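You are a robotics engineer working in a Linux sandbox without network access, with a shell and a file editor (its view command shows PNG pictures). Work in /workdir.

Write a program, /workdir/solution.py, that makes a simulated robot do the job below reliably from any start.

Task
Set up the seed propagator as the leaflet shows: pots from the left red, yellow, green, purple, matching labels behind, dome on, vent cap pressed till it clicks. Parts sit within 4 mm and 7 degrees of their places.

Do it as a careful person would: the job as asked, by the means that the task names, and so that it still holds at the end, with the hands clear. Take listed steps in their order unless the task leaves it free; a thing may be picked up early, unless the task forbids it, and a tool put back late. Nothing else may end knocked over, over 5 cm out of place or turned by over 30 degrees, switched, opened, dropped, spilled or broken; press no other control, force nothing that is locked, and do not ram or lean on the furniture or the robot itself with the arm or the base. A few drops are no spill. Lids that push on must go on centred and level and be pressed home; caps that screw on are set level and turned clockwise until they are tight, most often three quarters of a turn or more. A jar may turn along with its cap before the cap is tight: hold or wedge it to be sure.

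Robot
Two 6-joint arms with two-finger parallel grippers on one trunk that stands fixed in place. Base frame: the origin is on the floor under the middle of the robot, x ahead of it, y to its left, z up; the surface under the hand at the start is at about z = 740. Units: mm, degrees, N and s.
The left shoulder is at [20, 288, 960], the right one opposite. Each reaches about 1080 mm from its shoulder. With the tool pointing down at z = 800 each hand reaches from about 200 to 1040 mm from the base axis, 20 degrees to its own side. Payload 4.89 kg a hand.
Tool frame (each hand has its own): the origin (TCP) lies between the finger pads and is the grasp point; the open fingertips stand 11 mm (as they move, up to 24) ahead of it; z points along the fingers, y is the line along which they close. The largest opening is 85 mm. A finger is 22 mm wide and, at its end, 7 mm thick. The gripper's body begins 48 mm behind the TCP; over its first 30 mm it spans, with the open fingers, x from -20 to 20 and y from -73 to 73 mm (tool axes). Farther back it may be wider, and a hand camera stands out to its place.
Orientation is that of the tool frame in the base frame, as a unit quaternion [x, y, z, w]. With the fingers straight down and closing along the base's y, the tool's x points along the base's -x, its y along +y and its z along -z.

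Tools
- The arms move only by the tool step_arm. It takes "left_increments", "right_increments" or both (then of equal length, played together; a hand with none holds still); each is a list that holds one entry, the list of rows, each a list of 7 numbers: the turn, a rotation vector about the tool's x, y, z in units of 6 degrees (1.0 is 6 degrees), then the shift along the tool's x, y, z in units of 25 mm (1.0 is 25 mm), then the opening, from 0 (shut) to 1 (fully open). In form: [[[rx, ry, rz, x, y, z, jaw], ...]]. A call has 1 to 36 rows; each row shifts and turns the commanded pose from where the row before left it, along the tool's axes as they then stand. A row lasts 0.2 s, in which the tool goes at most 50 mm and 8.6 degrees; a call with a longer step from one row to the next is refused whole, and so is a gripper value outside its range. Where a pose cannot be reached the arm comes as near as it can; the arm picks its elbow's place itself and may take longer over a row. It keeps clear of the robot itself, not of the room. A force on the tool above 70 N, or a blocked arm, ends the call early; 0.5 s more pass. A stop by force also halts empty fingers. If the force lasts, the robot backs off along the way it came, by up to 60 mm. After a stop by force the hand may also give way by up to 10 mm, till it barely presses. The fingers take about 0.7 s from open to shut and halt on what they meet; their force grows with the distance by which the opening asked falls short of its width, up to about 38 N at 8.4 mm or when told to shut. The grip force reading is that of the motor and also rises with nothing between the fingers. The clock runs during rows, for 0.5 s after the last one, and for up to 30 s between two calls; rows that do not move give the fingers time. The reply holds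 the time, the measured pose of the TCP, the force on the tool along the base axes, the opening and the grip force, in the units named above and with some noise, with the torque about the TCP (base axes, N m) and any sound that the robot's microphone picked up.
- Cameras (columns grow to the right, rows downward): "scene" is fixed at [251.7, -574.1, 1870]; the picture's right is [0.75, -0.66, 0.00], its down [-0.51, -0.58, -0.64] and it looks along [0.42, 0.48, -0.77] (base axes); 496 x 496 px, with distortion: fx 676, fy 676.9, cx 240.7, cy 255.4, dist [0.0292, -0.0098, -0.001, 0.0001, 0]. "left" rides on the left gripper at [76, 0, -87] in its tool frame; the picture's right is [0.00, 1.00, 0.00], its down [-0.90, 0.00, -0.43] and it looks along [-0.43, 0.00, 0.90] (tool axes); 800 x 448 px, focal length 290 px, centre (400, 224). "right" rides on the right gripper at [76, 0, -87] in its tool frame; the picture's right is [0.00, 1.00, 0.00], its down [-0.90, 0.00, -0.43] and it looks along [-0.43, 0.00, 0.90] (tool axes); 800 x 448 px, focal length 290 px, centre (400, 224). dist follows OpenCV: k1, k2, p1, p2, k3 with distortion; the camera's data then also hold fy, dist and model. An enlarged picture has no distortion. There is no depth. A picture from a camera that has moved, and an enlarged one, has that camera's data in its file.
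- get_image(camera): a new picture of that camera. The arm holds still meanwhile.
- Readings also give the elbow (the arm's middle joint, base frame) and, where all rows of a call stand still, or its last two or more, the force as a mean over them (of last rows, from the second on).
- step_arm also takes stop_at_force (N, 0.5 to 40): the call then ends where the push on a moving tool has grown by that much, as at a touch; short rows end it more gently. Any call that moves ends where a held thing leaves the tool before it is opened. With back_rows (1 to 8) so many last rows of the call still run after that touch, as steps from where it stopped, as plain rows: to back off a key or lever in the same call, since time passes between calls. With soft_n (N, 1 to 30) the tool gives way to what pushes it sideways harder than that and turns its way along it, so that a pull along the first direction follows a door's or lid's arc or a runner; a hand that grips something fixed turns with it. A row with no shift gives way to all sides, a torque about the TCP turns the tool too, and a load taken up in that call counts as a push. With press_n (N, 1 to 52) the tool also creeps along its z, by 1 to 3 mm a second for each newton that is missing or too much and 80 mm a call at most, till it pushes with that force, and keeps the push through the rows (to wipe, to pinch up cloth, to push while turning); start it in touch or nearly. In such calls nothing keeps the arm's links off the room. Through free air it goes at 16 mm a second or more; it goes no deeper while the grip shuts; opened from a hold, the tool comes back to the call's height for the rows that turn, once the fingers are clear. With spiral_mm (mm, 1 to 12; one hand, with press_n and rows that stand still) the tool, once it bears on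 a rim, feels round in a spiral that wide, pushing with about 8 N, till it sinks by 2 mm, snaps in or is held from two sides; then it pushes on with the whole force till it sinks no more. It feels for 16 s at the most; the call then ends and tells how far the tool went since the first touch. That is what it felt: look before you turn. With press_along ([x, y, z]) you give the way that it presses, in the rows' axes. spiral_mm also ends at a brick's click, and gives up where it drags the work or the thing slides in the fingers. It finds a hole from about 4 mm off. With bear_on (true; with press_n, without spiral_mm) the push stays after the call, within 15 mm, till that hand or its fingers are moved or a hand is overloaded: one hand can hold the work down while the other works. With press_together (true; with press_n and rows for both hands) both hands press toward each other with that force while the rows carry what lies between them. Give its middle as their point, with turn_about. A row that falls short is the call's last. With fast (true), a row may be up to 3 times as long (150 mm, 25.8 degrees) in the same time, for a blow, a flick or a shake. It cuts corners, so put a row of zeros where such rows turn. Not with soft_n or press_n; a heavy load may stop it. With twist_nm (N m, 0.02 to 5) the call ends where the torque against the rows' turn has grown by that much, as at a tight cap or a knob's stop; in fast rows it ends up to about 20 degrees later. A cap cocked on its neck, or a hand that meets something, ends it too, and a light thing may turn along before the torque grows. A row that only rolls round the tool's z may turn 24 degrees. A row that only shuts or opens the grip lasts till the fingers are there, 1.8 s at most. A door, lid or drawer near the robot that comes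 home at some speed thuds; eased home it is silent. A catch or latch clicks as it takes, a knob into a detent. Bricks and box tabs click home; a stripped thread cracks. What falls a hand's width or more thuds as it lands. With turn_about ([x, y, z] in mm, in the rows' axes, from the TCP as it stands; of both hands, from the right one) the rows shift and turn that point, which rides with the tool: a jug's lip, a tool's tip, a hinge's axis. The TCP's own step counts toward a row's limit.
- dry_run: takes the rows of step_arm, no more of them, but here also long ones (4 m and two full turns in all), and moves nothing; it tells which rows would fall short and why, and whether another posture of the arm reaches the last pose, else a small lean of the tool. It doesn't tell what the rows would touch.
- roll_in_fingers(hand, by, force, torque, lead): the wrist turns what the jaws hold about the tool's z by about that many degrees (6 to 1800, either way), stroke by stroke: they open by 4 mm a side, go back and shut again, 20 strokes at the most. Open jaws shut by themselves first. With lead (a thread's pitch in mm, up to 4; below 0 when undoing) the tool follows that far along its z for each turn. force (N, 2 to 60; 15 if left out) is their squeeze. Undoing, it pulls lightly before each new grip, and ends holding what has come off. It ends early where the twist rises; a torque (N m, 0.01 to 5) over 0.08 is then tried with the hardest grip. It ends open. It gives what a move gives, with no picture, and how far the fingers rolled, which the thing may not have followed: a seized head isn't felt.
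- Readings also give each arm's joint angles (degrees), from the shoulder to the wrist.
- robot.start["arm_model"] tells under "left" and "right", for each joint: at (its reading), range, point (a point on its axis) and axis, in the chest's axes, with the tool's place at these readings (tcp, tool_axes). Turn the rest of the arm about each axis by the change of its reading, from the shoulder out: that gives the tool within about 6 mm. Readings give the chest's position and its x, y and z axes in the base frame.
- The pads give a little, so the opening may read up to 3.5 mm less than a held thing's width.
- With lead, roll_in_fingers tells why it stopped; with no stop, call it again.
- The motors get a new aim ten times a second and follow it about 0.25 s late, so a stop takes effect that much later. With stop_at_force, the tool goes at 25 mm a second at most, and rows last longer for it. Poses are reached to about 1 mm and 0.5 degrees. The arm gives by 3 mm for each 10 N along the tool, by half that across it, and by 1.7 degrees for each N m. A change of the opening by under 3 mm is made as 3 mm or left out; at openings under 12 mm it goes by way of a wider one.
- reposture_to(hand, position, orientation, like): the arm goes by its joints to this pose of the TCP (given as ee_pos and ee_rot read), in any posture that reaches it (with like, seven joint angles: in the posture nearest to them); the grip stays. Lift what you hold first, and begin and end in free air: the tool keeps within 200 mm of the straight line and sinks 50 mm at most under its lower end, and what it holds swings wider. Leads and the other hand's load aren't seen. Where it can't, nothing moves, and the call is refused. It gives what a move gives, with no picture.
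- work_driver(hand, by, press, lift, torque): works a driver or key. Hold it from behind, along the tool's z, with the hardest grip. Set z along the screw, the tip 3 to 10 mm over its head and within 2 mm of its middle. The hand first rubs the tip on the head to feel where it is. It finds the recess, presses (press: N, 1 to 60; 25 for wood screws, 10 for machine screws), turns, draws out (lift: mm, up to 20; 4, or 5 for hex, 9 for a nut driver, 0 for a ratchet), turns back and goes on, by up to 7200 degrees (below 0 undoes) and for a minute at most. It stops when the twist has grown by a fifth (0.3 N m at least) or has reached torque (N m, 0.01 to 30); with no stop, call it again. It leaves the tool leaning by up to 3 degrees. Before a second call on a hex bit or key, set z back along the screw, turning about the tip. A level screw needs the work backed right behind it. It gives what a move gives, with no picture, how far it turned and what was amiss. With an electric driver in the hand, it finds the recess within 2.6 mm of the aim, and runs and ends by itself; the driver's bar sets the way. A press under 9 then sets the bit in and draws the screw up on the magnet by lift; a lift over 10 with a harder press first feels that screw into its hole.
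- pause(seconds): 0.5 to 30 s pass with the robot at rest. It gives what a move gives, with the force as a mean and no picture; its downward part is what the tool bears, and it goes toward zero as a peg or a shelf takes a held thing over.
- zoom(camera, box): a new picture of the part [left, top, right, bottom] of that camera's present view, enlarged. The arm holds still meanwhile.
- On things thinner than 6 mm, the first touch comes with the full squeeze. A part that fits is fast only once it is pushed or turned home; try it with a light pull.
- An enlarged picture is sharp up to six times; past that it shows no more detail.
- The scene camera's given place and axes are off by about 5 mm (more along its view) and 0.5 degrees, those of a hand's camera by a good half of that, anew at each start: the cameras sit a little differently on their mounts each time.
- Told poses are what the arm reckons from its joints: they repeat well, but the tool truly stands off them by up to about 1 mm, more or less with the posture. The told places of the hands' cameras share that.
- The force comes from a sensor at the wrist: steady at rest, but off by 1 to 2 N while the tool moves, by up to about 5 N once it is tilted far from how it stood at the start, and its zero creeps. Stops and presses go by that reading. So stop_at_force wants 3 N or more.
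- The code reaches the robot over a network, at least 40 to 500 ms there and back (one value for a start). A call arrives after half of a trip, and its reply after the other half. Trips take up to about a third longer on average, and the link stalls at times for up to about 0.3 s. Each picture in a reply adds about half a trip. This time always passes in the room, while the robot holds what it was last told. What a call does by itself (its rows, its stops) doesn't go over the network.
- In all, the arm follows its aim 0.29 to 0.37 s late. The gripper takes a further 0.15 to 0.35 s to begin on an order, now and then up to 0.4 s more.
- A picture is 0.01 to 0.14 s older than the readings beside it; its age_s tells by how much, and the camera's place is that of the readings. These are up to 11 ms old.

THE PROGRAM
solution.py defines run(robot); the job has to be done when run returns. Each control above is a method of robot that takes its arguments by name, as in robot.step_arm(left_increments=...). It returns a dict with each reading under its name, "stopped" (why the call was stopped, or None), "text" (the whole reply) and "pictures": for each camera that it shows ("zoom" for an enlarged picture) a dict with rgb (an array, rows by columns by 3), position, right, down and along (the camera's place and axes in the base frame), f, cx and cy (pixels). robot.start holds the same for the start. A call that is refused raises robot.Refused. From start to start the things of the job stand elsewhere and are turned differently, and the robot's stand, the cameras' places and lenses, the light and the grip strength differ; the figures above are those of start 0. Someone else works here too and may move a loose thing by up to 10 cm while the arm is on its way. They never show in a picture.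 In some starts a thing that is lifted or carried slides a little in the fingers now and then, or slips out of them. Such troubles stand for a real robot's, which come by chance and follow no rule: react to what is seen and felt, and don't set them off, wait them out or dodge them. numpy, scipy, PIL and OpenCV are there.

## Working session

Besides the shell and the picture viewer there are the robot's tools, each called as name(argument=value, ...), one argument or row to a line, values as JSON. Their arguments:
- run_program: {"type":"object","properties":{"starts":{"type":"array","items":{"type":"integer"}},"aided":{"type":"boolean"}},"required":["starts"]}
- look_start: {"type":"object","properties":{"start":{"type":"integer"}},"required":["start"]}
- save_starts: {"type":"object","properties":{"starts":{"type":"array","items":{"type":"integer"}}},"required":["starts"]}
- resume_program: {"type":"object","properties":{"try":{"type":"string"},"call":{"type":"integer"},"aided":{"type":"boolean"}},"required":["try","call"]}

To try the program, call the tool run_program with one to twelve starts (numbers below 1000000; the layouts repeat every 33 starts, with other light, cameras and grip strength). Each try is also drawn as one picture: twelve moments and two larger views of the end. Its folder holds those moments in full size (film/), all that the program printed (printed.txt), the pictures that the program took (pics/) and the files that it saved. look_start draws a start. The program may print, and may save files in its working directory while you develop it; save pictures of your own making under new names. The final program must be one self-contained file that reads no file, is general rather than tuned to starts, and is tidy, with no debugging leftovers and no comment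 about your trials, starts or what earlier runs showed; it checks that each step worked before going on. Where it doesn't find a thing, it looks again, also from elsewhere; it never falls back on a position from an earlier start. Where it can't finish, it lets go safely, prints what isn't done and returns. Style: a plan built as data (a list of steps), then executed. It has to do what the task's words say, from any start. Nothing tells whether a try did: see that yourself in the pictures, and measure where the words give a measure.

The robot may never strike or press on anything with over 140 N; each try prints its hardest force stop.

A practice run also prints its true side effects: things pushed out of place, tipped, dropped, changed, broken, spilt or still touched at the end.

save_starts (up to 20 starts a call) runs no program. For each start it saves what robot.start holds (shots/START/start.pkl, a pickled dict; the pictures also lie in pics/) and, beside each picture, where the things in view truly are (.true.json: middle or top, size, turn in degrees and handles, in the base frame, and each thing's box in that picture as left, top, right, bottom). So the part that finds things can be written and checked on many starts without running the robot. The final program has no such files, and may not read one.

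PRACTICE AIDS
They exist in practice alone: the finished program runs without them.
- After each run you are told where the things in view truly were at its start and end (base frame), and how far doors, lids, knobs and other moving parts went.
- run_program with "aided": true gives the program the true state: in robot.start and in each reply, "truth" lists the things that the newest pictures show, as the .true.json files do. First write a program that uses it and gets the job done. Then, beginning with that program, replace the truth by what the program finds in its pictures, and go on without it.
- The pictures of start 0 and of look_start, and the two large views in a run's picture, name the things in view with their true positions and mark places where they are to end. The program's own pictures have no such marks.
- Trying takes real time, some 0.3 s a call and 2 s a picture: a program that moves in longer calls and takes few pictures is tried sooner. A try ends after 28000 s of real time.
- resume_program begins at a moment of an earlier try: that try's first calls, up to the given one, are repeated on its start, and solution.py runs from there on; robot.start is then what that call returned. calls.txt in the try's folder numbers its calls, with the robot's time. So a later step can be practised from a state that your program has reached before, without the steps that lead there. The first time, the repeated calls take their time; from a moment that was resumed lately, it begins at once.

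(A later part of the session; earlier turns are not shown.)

run_program(
  starts=[231,233,238,244,247,253,256,259,261,262,263,286],
)

```text
start 231: the program ran to its end; ended at 686 s after 272 calls; force stops 0; side effects: none; picture: runs/032_start231/film.png
truly, at the start (base frame, mm): stoneware trough middle [886.0, 82.0, 766.0], turned -87.0 degrees; pot plate middle [817.0, 326.0, 769.0], turned 0.0 degrees; clear dome middle [817.0, 454.0, 798.0], turned 0.0 degrees; red seedling pot middle [792.0, -213.0, 778.0], turned -90.0 degrees; tomato label middle [857.0, -127.0, 773.0], turned -90.0 degrees; yellow seedling pot middle [705.0, -127.0, 778.0], turned -90.0 degrees; pepper label middle [899.0, -213.0, 773.0], turned -90.0 degrees; green seedling pot middle [783.0, -134.0, 778.0], turned 88.0 degrees; basil label middle [857.0, -213.0, 773.0], turned -90.0 degrees; purple seedling pot middle [705.0, -213.0, 778.0], turned -90.0 degrees; eggplant label middle [899.0, -127.0, 773.0], turned -90.0 degrees; vent cap middle [945.0, -170.0, 760.0], turned -90.0 degrees; seedling board middle [817.0, -170.0, 753.0], turned -90.0 degrees; yellow t-shirt middle [987.0, -385.0, 746.0], its own corners (two of the hem, then the upper outer ends) [[821.0, -509.0, 742.0], [1153.0, -509.0, 742.0], [1055.0, -406.0, 745.0], [918.0, -401.0, 745.0]], the middle of its top edge [987.0, -485.0, 746.0], 51% lying open
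truly, at the end (base frame, mm): stoneware trough middle [886.0, 82.0, 766.0], turned -87.0 degrees; pot plate middle [887.0, 83.0, 795.0], turned -88.0 degrees; clear dome middle [886.0, 83.0, 828.0], turned -88.0 degrees; red seedling pot middle [872.0, 194.0, 775.0], turned -8.0 degrees; tomato label middle [913.0, 195.0, 800.0], turned -87.0 degrees; yellow seedling pot middle [874.0, 128.0, 775.0], turned -97.0 degrees; pepper label middle [916.0, 129.0, 800.0], turned -88.0 degrees; green seedling pot middle [879.0, 38.0, 775.0], turned 161.0 degrees; basil label middle [920.0, 39.0, 800.0], turned -87.0 degrees; purple seedling pot middle [881.0, -28.0, 775.0], turned -88.0 degrees; eggplant label middle [922.0, -27.0, 800.0], turned -88.0 degrees; vent cap middle [886.0, 83.0, 876.0], turned -78.0 degrees; dome board middle [817.0, 390.0, 746.0], turned -90.0 degrees

start 233: the program ran to its end; ended at 628 s after 286 calls; force stops 0; side effects: none; picture: runs/032_start233/film.png
truly, at the start (base frame, mm): stoneware trough middle [802.0, 240.0, 766.0], turned -90.0 degrees; pot plate middle [817.0, 476.0, 769.0], turned 0.0 degrees; clear dome middle [797.0, 669.0, 798.0], turned -29.0 degrees; red seedling pot middle [792.0, -63.0, 778.0], turned -90.0 degrees; tomato label middle [857.0, 23.0, 773.0], turned -90.0 degrees; yellow seedling pot middle [705.0, 23.0, 778.0], turned -90.0 degrees; pepper label middle [899.0, -63.0, 773.0], turned -90.0 degrees; green seedling pot middle [792.0, 23.0, 778.0], turned -90.0 degrees; basil label middle [857.0, -63.0, 773.0], turned -90.0 degrees; purple seedling pot middle [705.0, -63.0, 778.0], turned -90.0 degrees; eggplant label middle [899.0, 23.0, 773.0], turned -90.0 degrees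; vent cap middle [945.0, -20.0, 760.0], turned -90.0 degrees; seedling board middle [817.0, -20.0, 753.0], turned -90.0 degrees
truly, at the end (base frame, mm): stoneware trough middle [802.0, 240.0, 766.0], turned -90.0 degrees; pot plate middle [803.0, 240.0, 795.0], turned -90.0 degrees; clear dome middle [802.0, 240.0, 828.0], turned -90.0 degrees; red seedling pot middle [794.0, 351.0, 775.0], turned -120.0 degrees; tomato label middle [834.0, 351.0, 800.0], turned -89.0 degrees; yellow seedling pot middle [793.0, 286.0, 775.0], turned -110.0 degrees; pepper label middle [834.0, 285.0, 800.0], turned -89.0 degrees; green seedling pot middle [793.0, 196.0, 775.0], turned -30.0 degrees; basil label middle [834.0, 196.0, 800.0], turned -91.0 degrees; purple seedling pot middle [793.0, 129.0, 775.0], turned -110.0 degrees; eggplant label middle [834.0, 129.0, 800.0], turned -90.0 degrees; vent cap middle [802.0, 240.0, 877.0], turned -70.0 degrees

start 238: the program ran to its end; ended at 668 s after 289 calls; force stops 0; side effects: none; picture: runs/032_start238/film.png
truly, at the start (base frame, mm): stoneware trough middle [852.0, 40.0, 766.0], turned -90.0 degrees; pot plate middle [867.0, 276.0, 769.0], turned 0.0 degrees; clear dome middle [867.0, 404.0, 798.0], turned 0.0 degrees; red seedling pot middle [842.0, -263.0, 778.0], turned -90.0 degrees; tomato label middle [907.0, -177.0, 773.0], turned -90.0 degrees; yellow seedling pot middle [755.0, -177.0, 778.0], turned -90.0 degrees; pepper label middle [949.0, -263.0, 773.0], turned -90.0 degrees; green seedling pot middle [830.0, -186.0, 778.0], turned 162.0 degrees; basil label middle [907.0, -263.0, 773.0], turned -90.0 degrees; purple seedling pot middle [755.0, -263.0, 778.0], turned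 -90.0 degrees; eggplant label middle [949.0, -177.0, 773.0], turned -90.0 degrees; vent cap middle [995.0, -220.0, 760.0], turned -90.0 degrees
truly, at the end (base frame, mm): stoneware trough middle [852.0, 40.0, 766.0], turned -90.0 degrees; pot plate middle [853.0, 40.0, 795.0], turned -90.0 degrees; clear dome middle [852.0, 40.0, 828.0], turned -90.0 degrees; red seedling pot middle [843.0, 151.0, 775.0], turned -50.0 degrees; tomato label middle [884.0, 151.0, 800.0], turned -90.0 degrees; yellow seedling pot middle [843.0, 85.0, 775.0], turned -100.0 degrees; pepper label middle [884.0, 85.0, 800.0], turned -90.0 degrees; green seedling pot middle [842.0, -6.0, 775.0], turned -169.0 degrees; basil label middle [884.0, -5.0, 800.0], turned -89.0 degrees; purple seedling pot middle [843.0, -71.0, 775.0], turned -146.0 degrees; eggplant label middle [884.0, -71.0, 800.0], turned -89.0 degrees; vent cap middle [852.0, 40.0, 876.0], turned -70.0 degrees; laundry lamp switch middle [640.0, 666.0, 1101.0], turned to 12.0 degrees (shut -12.0, open 12.0)
truly, parts that move: laundry lamp switch turns from -12 (shut) to 12 (open) degrees: 12 at the start, 12 to 12 on the way, 12 at the end

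start 244: the program ran to its end; ended at 649 s after 278 calls; force stops 0; side effects: none; picture: runs/032_start244/film.png
truly, at the start (base frame, mm): stoneware trough middle [802.0, 40.0, 766.0], turned -90.0 degrees; pot plate middle [815.0, 272.0, 769.0], turned 1.0 degrees; clear dome middle [812.0, 400.0, 798.0], turned 1.0 degrees; red seedling pot middle [790.0, -269.0, 778.0], turned -90.0 degrees; tomato label middle [854.0, -183.0, 773.0], turned -90.0 degrees; yellow seedling pot middle [717.0, -182.0, 778.0], turned 3.0 degrees; pepper label middle [897.0, -269.0, 773.0], turned -90.0 degrees; green seedling pot middle [811.0, -176.0, 778.0], turned -2.0 degrees; basil label middle [855.0, -269.0, 773.0], turned -90.0 degrees; purple seedling pot middle [703.0, -270.0, 778.0], turned -90.0 degrees; eggplant label middle [896.0, -183.0, 773.0], turned -90.0 degrees; vent cap middle [943.0, -226.0, 760.0], turned -90.0 degrees; dome board middle [814.0, 336.0, 746.0], turned -89.0 degrees
truly, at the end (base frame, mm): stoneware trough middle [802.0, 40.0, 766.0], turned -90.0 degrees; pot plate middle [803.0, 40.0, 795.0], turned -90.0 degrees; clear dome middle [802.0, 40.0, 828.0], turned -90.0 degrees; red seedling pot middle [793.0, 151.0, 775.0], turned -50.0 degrees; tomato label middle [834.0, 150.0, 800.0], turned -90.0 degrees; yellow seedling pot middle [792.0, 85.0, 775.0], turned -7.0 degrees; pepper label middle [834.0, 84.0, 800.0], turned -89.0 degrees; green seedling pot middle [792.0, -6.0, 775.0], turned 28.0 degrees; basil label middle [833.0, -5.0, 800.0], turned -91.0 degrees; purple seedling pot middle [793.0, -72.0, 775.0], turned -43.0 degrees; eggplant label middle [833.0, -72.0, 800.0], turned -89.0 degrees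; vent cap middle [802.0, 40.0, 876.0], turned -120.0 degrees; dome board middle [814.0, 336.0, 746.0], turned -89.0 degrees

start 247: the program ran to its end; ended at 658 s after 273 calls; force stops 0; side effects: none; picture: runs/032_start247/film.png
truly, at the start (base frame, mm): stoneware trough middle [802.0, 190.0, 766.0], turned -90.0 degrees; pot plate middle [817.0, 426.0, 769.0], turned 0.0 degrees; clear dome middle [835.0, 621.0, 798.0], turned -25.0 degrees; red seedling pot middle [770.0, -110.0, 778.0], turned 86.0 degrees; tomato label middle [853.0, -24.0, 773.0], turned -91.0 degrees; yellow seedling pot middle [701.0, -21.0, 778.0], turned -91.0 degrees; pepper label middle [893.0, -110.0, 773.0], turned -91.0 degrees; green seedling pot middle [788.0, -22.0, 778.0], turned -91.0 degrees; basil label middle [851.0, -110.0, 773.0], turned -91.0 degrees; purple seedling pot middle [699.0, -107.0, 778.0], turned -91.0 degrees; eggplant label middle [895.0, -24.0, 773.0], turned -91.0 degrees; vent cap middle [940.0, -68.0, 760.0], turned -91.0 degrees; seedling board middle [812.0, -66.0, 753.0], turned -91.0 degrees
truly, at the end (base frame, mm): stoneware trough middle [802.0, 190.0, 766.0], turned -90.0 degrees; pot plate middle [803.0, 190.0, 795.0], turned -90.0 degrees; clear dome middle [802.0, 189.0, 828.0], turned -90.0 degrees; red seedling pot middle [792.0, 300.0, 775.0], turned 66.0 degrees; tomato label middle [833.0, 301.0, 800.0], turned -90.0 degrees; yellow seedling pot middle [792.0, 235.0, 775.0], turned -111.0 degrees; pepper label middle [834.0, 234.0, 800.0], turned -90.0 degrees; green seedling pot middle [792.0, 145.0, 775.0], turned -31.0 degrees; basil label middle [834.0, 145.0, 800.0], turned -92.0 degrees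; purple seedling pot middle [794.0, 79.0, 775.0], turned -111.0 degrees; eggplant label middle [834.0, 79.0, 800.0], turned -90.0 degrees; vent cap middle [802.0, 189.0, 877.0], turned -71.0 degrees

start 253: the program ran to its end; ended at 588 s after 274 calls; force stops 0; side effects: none; picture: runs/032_start253/film.png
truly, at the start (base frame, mm): stoneware trough middle [883.0, 86.0, 766.0], turned 86.0 degrees; pot plate middle [817.0, 326.0, 769.0], turned 0.0 degrees; clear dome middle [817.0, 454.0, 798.0], turned 0.0 degrees; red seedling pot middle [792.0, -213.0, 778.0], turned -90.0 degrees; tomato label middle [857.0, -127.0, 773.0], turned -90.0 degrees; yellow seedling pot middle [704.0, -112.0, 778.0], turned 99.0 degrees; pepper label middle [899.0, -213.0, 773.0], turned -90.0 degrees; green seedling pot middle [792.0, -127.0, 778.0], turned -90.0 degrees; basil label middle [857.0, -213.0, 773.0], turned -90.0 degrees; purple seedling pot middle [705.0, -213.0, 778.0], turned -90.0 degrees; eggplant label middle [899.0, -127.0, 773.0], turned -90.0 degrees; vent cap middle [945.0, -170.0, 760.0], turned -90.0 degrees; dome board middle [817.0, 390.0, 746.0], turned -90.0 degrees; seedling board middle [817.0, -170.0, 753.0], turned -90.0 degrees
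truly, at the end (base frame, mm): stoneware trough middle [883.0, 86.0, 766.0], turned 86.0 degrees; pot plate middle [884.0, 87.0, 795.0], turned -94.0 degrees; clear dome middle [884.0, 87.0, 828.0], turned -94.0 degrees; red seedling pot middle [882.0, 199.0, 775.0], turned -24.0 degrees; tomato label middle [923.0, 195.0, 800.0], turned -96.0 degrees; yellow seedling pot middle [878.0, 133.0, 775.0], turned 85.0 degrees; pepper label middle [918.0, 130.0, 800.0], turned -94.0 degrees; green seedling pot middle [872.0, 43.0, 775.0], turned -24.0 degrees; basil label middle [912.0, 40.0, 800.0], turned -94.0 degrees; purple seedling pot middle [867.0, -23.0, 775.0], turned -104.0 degrees; eggplant label middle [907.0, -26.0, 800.0], turned -93.0 degrees; vent cap middle [884.0, 87.0, 877.0], turned -74.0 degrees; dome board middle [817.0, 390.0, 746.0], turned -90.0 degrees

start 256: the program ran to its end; ended at 586 s after 270 calls; force stops 0; side effects: none; picture: runs/032_start256/film.png
truly, at the start (base frame, mm): stoneware trough middle [852.0, 90.0, 766.0], turned -90.0 degrees; pot plate middle [867.0, 326.0, 769.0], turned 0.0 degrees; clear dome middle [867.0, 454.0, 798.0], turned 0.0 degrees; red seedling pot middle [842.0, -213.0, 778.0], turned -90.0 degrees; tomato label middle [907.0, -127.0, 773.0], turned -90.0 degrees; yellow seedling pot middle [755.0, -127.0, 778.0], turned -90.0 degrees; pepper label middle [949.0, -213.0, 773.0], turned -90.0 degrees; green seedling pot middle [842.0, -127.0, 778.0], turned -90.0 degrees; basil label middle [907.0, -213.0, 773.0], turned -90.0 degrees; purple seedling pot middle [770.0, -228.0, 778.0], turned -170.0 degrees; eggplant label middle [949.0, -127.0, 773.0], turned -90.0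 degrees; vent cap middle [995.0, -170.0, 760.0], turned -90.0 degrees; seedling board middle [867.0, -170.0, 753.0], turned -90.0 degrees
truly, at the end (base frame, mm): stoneware trough middle [852.0, 90.0, 766.0], turned -90.0 degrees; pot plate middle [853.0, 90.0, 795.0], turned -90.0 degrees; clear dome middle [852.0, 91.0, 828.0], turned -90.0 degrees; red seedling pot middle [843.0, 201.0, 775.0], turned -20.0 degrees; tomato label middle [884.0, 201.0, 800.0], turned -90.0 degrees; yellow seedling pot middle [843.0, 135.0, 775.0], turned -100.0 degrees; pepper label middle [884.0, 135.0, 800.0], turned -91.0 degrees; green seedling pot middle [843.0, 45.0, 775.0], turned -60.0 degrees; basil label middle [884.0, 45.0, 800.0], turned -90.0 degrees; purple seedling pot middle [843.0, -20.0, 775.0], turned 141.0 degrees; eggplant label middle [884.0, -21.0, 800.0], turned -91.0 degrees; vent cap middle [852.0, 91.0, 876.0], turned -80.0 degrees

start 259: the program ran to its end; ended at 595 s after 270 calls; force stops 0; side effects: none; picture: runs/032_start259/film.png
truly, at the start (base frame, mm): stoneware trough middle [802.0, 190.0, 766.0], turned -90.0 degrees; pot plate middle [817.0, 426.0, 769.0], turned 0.0 degrees; clear dome middle [834.0, 625.0, 795.0], turned 165.0 degrees; red seedling pot middle [792.0, -113.0, 778.0], turned -90.0 degrees; tomato label middle [857.0, -27.0, 773.0], turned -90.0 degrees; yellow seedling pot middle [705.0, -27.0, 778.0], turned -90.0 degrees; pepper label middle [899.0, -113.0, 773.0], turned -90.0 degrees; green seedling pot middle [784.0, -15.0, 778.0], turned 167.0 degrees; basil label middle [857.0, -113.0, 773.0], turned -90.0 degrees; purple seedling pot middle [705.0, -113.0, 778.0],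 turned -90.0 degrees; eggplant label middle [899.0, -27.0, 773.0], turned -90.0 degrees; vent cap middle [945.0, -70.0, 760.0], turned -90.0 degrees; seedling board middle [817.0, -70.0, 753.0], turned -90.0 degrees
truly, at the end (base frame, mm): stoneware trough middle [802.0, 190.0, 766.0], turned -90.0 degrees; pot plate middle [803.0, 191.0, 795.0], turned -90.0 degrees; clear dome middle [802.0, 191.0, 828.0], turned 90.0 degrees; red seedling pot middle [793.0, 301.0, 775.0], turned 70.0 degrees; tomato label middle [833.0, 302.0, 800.0], turned -91.0 degrees; yellow seedling pot middle [793.0, 236.0, 775.0], turned -110.0 degrees; pepper label middle [834.0, 235.0, 800.0], turned -90.0 degrees; green seedling pot middle [793.0, 146.0, 775.0], turned -133.0 degrees; basil label middle [834.0, 146.0, 800.0], turned -90.0 degrees; purple seedling pot middle [793.0, 79.0, 775.0], turned -110.0 degrees; eggplant label middle [834.0, 80.0, 800.0], turned -91.0 degrees; vent cap middle [802.0, 191.0, 877.0], turned -71.0 degrees

start 261: the program ran to its end; ended at 667 s after 267 calls; force stops 0; side effects: none; picture: runs/032_start261/film.png
truly, at the start (base frame, mm): stoneware trough middle [852.0, 90.0, 766.0], turned -90.0 degrees; pot plate middle [862.0, 336.0, 769.0], turned -1.0 degrees; clear dome middle [864.0, 464.0, 798.0], turned -1.0 degrees; red seedling pot middle [842.0, -213.0, 778.0], turned -90.0 degrees; tomato label middle [907.0, -127.0, 773.0], turned -90.0 degrees; yellow seedling pot middle [773.0, -108.0, 778.0], turned -100.0 degrees; pepper label middle [949.0, -213.0, 773.0], turned -90.0 degrees; green seedling pot middle [842.0, -127.0, 778.0], turned -90.0 degrees; basil label middle [907.0, -213.0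, 773.0], turned -90.0 degrees; purple seedling pot middle [746.0, -213.0, 778.0], turned 107.0 degrees; eggplant label middle [949.0, -127.0, 773.0], turned -90.0 degrees; vent cap middle [995.0, -170.0, 760.0], turned -90.0 degrees; seedling board middle [867.0, -170.0, 753.0], turned -90.0 degrees
truly, at the end (base frame, mm): stoneware trough middle [852.0, 90.0, 766.0], turned -90.0 degrees; pot plate middle [853.0, 90.0, 795.0], turned -90.0 degrees; clear dome middle [851.0, 90.0, 828.0], turned -90.0 degrees; red seedling pot middle [844.0, 200.0, 775.0], turned -20.0 degrees; tomato label middle [884.0, 200.0, 800.0], turned -90.0 degrees; yellow seedling pot middle [843.0, 135.0, 775.0], turned -110.0 degrees; pepper label middle [884.0, 135.0, 800.0], turned -89.0 degrees; green seedling pot middle [843.0, 45.0, 775.0], turned -60.0 degrees; basil label middle [884.0, 45.0, 800.0], turned -90.0 degrees; purple seedling pot middle [843.0, -21.0, 775.0], turned 47.0 degrees; eggplant label middle [884.0, -22.0, 800.0], turned -89.0 degrees; vent cap middle [851.0, 90.0, 876.0], turned -81.0 degrees

start 262: the program ran to its end; ended at 624 s after 284 calls; force stops 0; side effects: none; picture: runs/032_start262/film.png
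truly, at the start (base frame, mm): stoneware trough middle [802.0, 140.0, 766.0], turned -90.0 degrees; pot plate middle [817.0, 376.0, 769.0], turned 0.0 degrees; clear dome middle [817.0, 504.0, 798.0], turned 0.0 degrees; red seedling pot middle [792.0, -163.0, 778.0], turned -90.0 degrees; tomato label middle [857.0, -77.0, 773.0], turned -90.0 degrees; yellow seedling pot middle [705.0, -77.0, 778.0], turned -90.0 degrees; pepper label middle [899.0, -163.0, 773.0], turned -90.0 degrees; green seedling pot middle [792.0, -77.0, 778.0], turned -90.0 degrees; basil label middle [857.0, -163.0, 773.0], turned -90.0 degrees; purple seedling pot middle [705.0, -163.0, 778.0], turned -90.0 degrees; eggplant label middle [899.0, -77.0, 773.0], turned -90.0 degrees; vent cap middle [945.0, -120.0, 760.0], turned -90.0 degrees; seedling board middle [817.0, -120.0, 753.0], turned -90.0 degrees
truly, at the end (base frame, mm): stoneware trough middle [802.0, 140.0, 766.0], turned -90.0 degrees; pot plate middle [802.0, 140.0, 795.0], turned -90.0 degrees; clear dome middle [802.0, 139.0, 828.0], turned -90.0 degrees; red seedling pot middle [794.0, 251.0, 775.0], turned 70.0 degrees; tomato label middle [834.0, 251.0, 800.0], turned -91.0 degrees; yellow seedling pot middle [793.0, 185.0, 775.0], turned -100.0 degrees; pepper label middle [833.0, 184.0, 800.0], turned -89.0 degrees; green seedling pot middle [793.0, 95.0, 775.0], turned -20.0 degrees; basil label middle [833.0, 95.0, 800.0], turned -91.0 degrees; purple seedling pot middle [792.0, 28.0, 775.0], turned -111.0 degrees; eggplant label middle [833.0, 29.0, 800.0], turned -91.0 degrees; vent cap middle [802.0, 139.0, 876.0], turned -70.0 degrees

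start 263: the program ran to its end; ended at 710 s after 280 calls; force stops 0; side effects: none; picture: runs/032_start263/film.png
truly, at the start (base frame, mm): stoneware trough middle [802.0, 140.0, 766.0], turned -90.0 degrees; pot plate middle [817.0, 376.0, 769.0], turned 0.0 degrees; clear dome middle [817.0, 504.0, 798.0], turned 0.0 degrees; red seedling pot middle [792.0, -163.0, 778.0], turned -90.0 degrees; tomato label middle [857.0, -77.0, 773.0], turned -90.0 degrees; yellow seedling pot middle [705.0, -77.0, 778.0], turned -90.0 degrees; pepper label middle [899.0, -163.0, 773.0], turned -90.0 degrees; green seedling pot middle [792.0, -77.0, 778.0], turned -90.0 degrees; basil label middle [857.0, -163.0, 773.0], turned -90.0 degrees; purple seedling pot middle [705.0, -163.0, 778.0], turned -90.0 degrees; eggplant label middle [899.0, -77.0, 773.0], turned -90.0 degrees; vent cap middle [945.0, -120.0, 760.0], turned -90.0 degrees; dome board middle [817.0, 440.0, 746.0], turned -90.0 degrees; seedling board middle [817.0, -120.0, 753.0], turned -90.0 degrees; propagator leaflet middle [1082.0, 140.0, 873.0], turned -90.0 degrees
truly, at the end (base frame, mm): stoneware trough middle [802.0, 140.0, 766.0], turned -90.0 degrees; pot plate middle [803.0, 140.0, 795.0], turned -90.0 degrees; clear dome middle [802.0, 140.0, 828.0], turned -90.0 degrees; red seedling pot middle [794.0, 251.0, 775.0], turned -10.0 degrees; tomato label middle [834.0, 251.0, 800.0], turned -90.0 degrees; yellow seedling pot middle [793.0, 184.0, 775.0], turned -66.0 degrees; pepper label middle [834.0, 185.0, 800.0], turned -90.0 degrees; green seedling pot middle [793.0, 95.0, 775.0], turned -20.0 degrees; basil label middle [834.0, 95.0, 800.0], turned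 -89.0 degrees; purple seedling pot middle [793.0, 29.0, 775.0], turned -110.0 degrees; eggplant label middle [834.0, 28.0, 800.0], turned -89.0 degrees; vent cap middle [802.0, 140.0, 876.0], turned -71.0 degrees; laundry lamp switch middle [590.0, 766.0, 1101.0], turned to 12.0 degrees (shut -12.0, open 12.0)
truly, parts that move: laundry lamp switch turns from -12 (shut) to 12 (open) degrees: 12 at the start, 12 to 12 on the way, 12 at the end

start 286: the program ran to its end; ended at 599 s after 276 calls; force stops 0; side effects: none; picture: runs/032_start286/film.png
truly, at the start (base frame, mm): stoneware trough middle [883.0, 86.0, 766.0], turned 86.0 degrees; pot plate middle [817.0, 326.0, 769.0], turned 0.0 degrees; clear dome middle [817.0, 454.0, 798.0], turned 0.0 degrees; red seedling pot middle [792.0, -213.0, 778.0], turned -90.0 degrees; tomato label middle [857.0, -127.0, 773.0], turned -90.0 degrees; yellow seedling pot middle [704.0, -112.0, 778.0], turned 99.0 degrees; pepper label middle [899.0, -213.0, 773.0], turned -90.0 degrees; green seedling pot middle [792.0, -127.0, 778.0], turned -90.0 degrees; basil label middle [857.0, -213.0, 773.0], turned -90.0 degrees; purple seedling pot middle [705.0, -213.0, 778.0], turned -90.0 degrees; eggplant label middle [899.0, -127.0, 773.0], turned -90.0 degrees; vent cap middle [945.0, -170.0, 760.0], turned -90.0 degrees
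truly, at the end (base frame, mm): stoneware trough middle [883.0, 86.0, 766.0], turned 86.0 degrees; pot plate middle [884.0, 86.0, 795.0], turned -94.0 degrees; clear dome middle [883.0, 86.0, 828.0], turned -94.0 degrees; red seedling pot middle [882.0, 198.0, 775.0], turned -24.0 degrees; tomato label middle [922.0, 195.0, 800.0], turned -93.0 degrees; yellow seedling pot middle [878.0, 132.0, 775.0], turned 85.0 degrees; pepper label middle [918.0, 129.0, 800.0], turned -94.0 degrees; green seedling pot middle [871.0, 43.0, 775.0], turned -24.0 degrees; basil label middle [912.0, 39.0, 800.0], turned -95.0 degrees; purple seedling pot middle [866.0, -23.0, 775.0], turned -94.0 degrees; eggplant label middle [907.0, -27.0, 800.0], turned -93.0 degrees; vent cap middle [883.0, 86.0, 876.0], turned -67.0 degrees; laundry lamp switch middle [590.0, 716.0, 1101.0], turned to 12.0 degrees (shut -12.0, open 12.0); dome board middle [817.0, 390.0, 746.0], turned -90.0 degrees
truly, parts that move: laundry lamp switch turns from -12 (shut) to 12 (open) degrees: 12 at the start, 12 to 12 on the way, 12 at the end
```

```bash
cd /workdir && cmp solution.py runs/032_start286/solution.py && cmp solution.py tmp/final_v2.py && echo "final file = tested file"; wc -c runs/032_*/printed.txt | tail -13
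```

```text
final file = tested file
0 runs/032_start231/printed.txt
0 runs/032_start233/printed.txt
0 runs/032_start238/printed.txt
0 runs/032_start244/printed.txt
0 runs/032_start247/printed.txt
0 runs/032_start253/printed.txt
0 runs/032_start256/printed.txt
0 runs/032_start259/printed.txt
0 runs/032_start261/printed.txt
0 runs/032_start262/printed.txt
0 runs/032_start263/printed.txt
0 runs/032_start286/printed.txt
0 total
```

View /workdir/runs/032_start253/film.png

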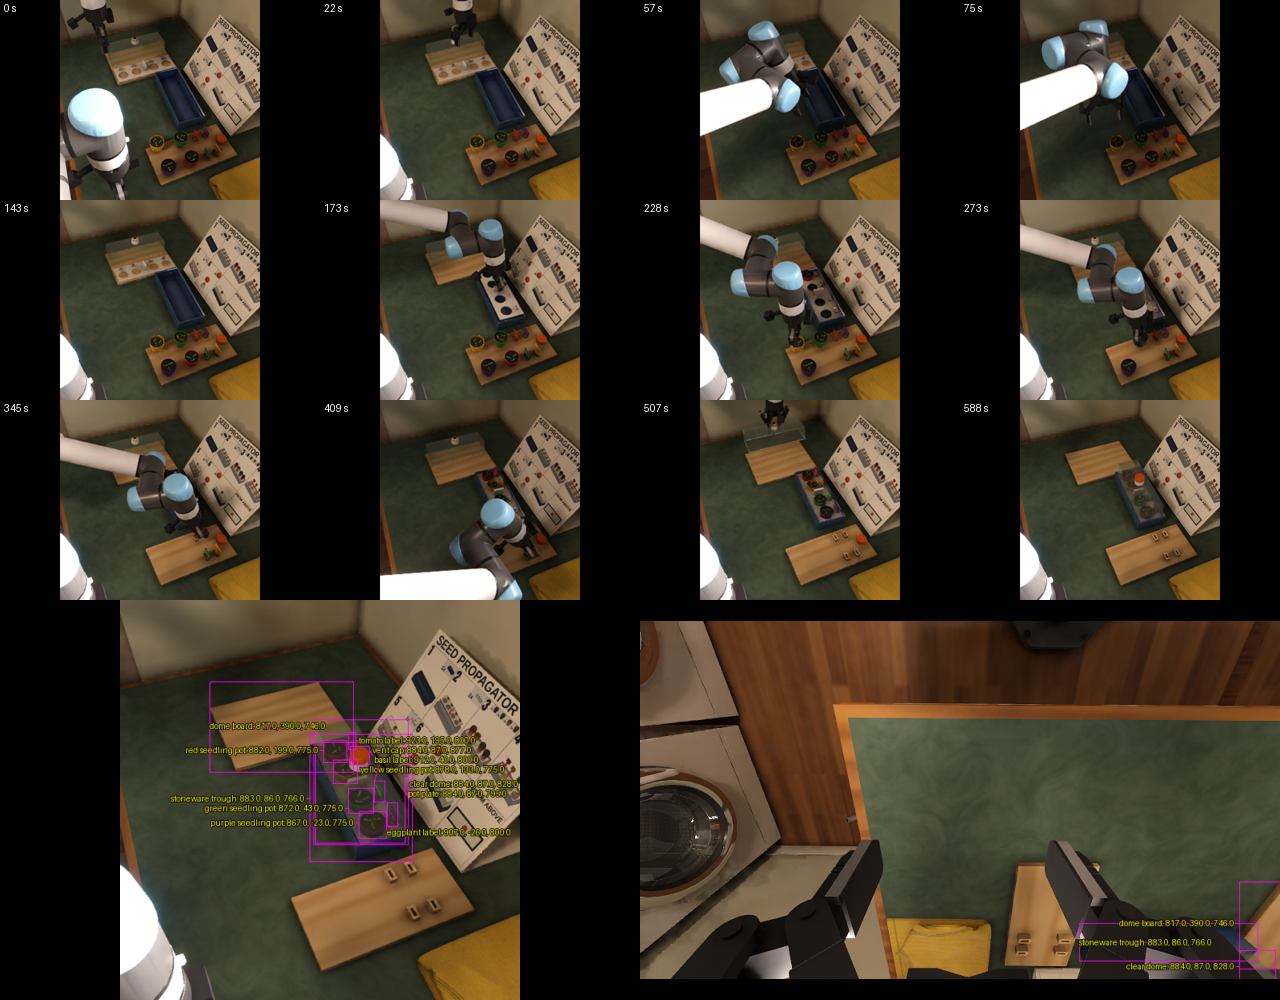

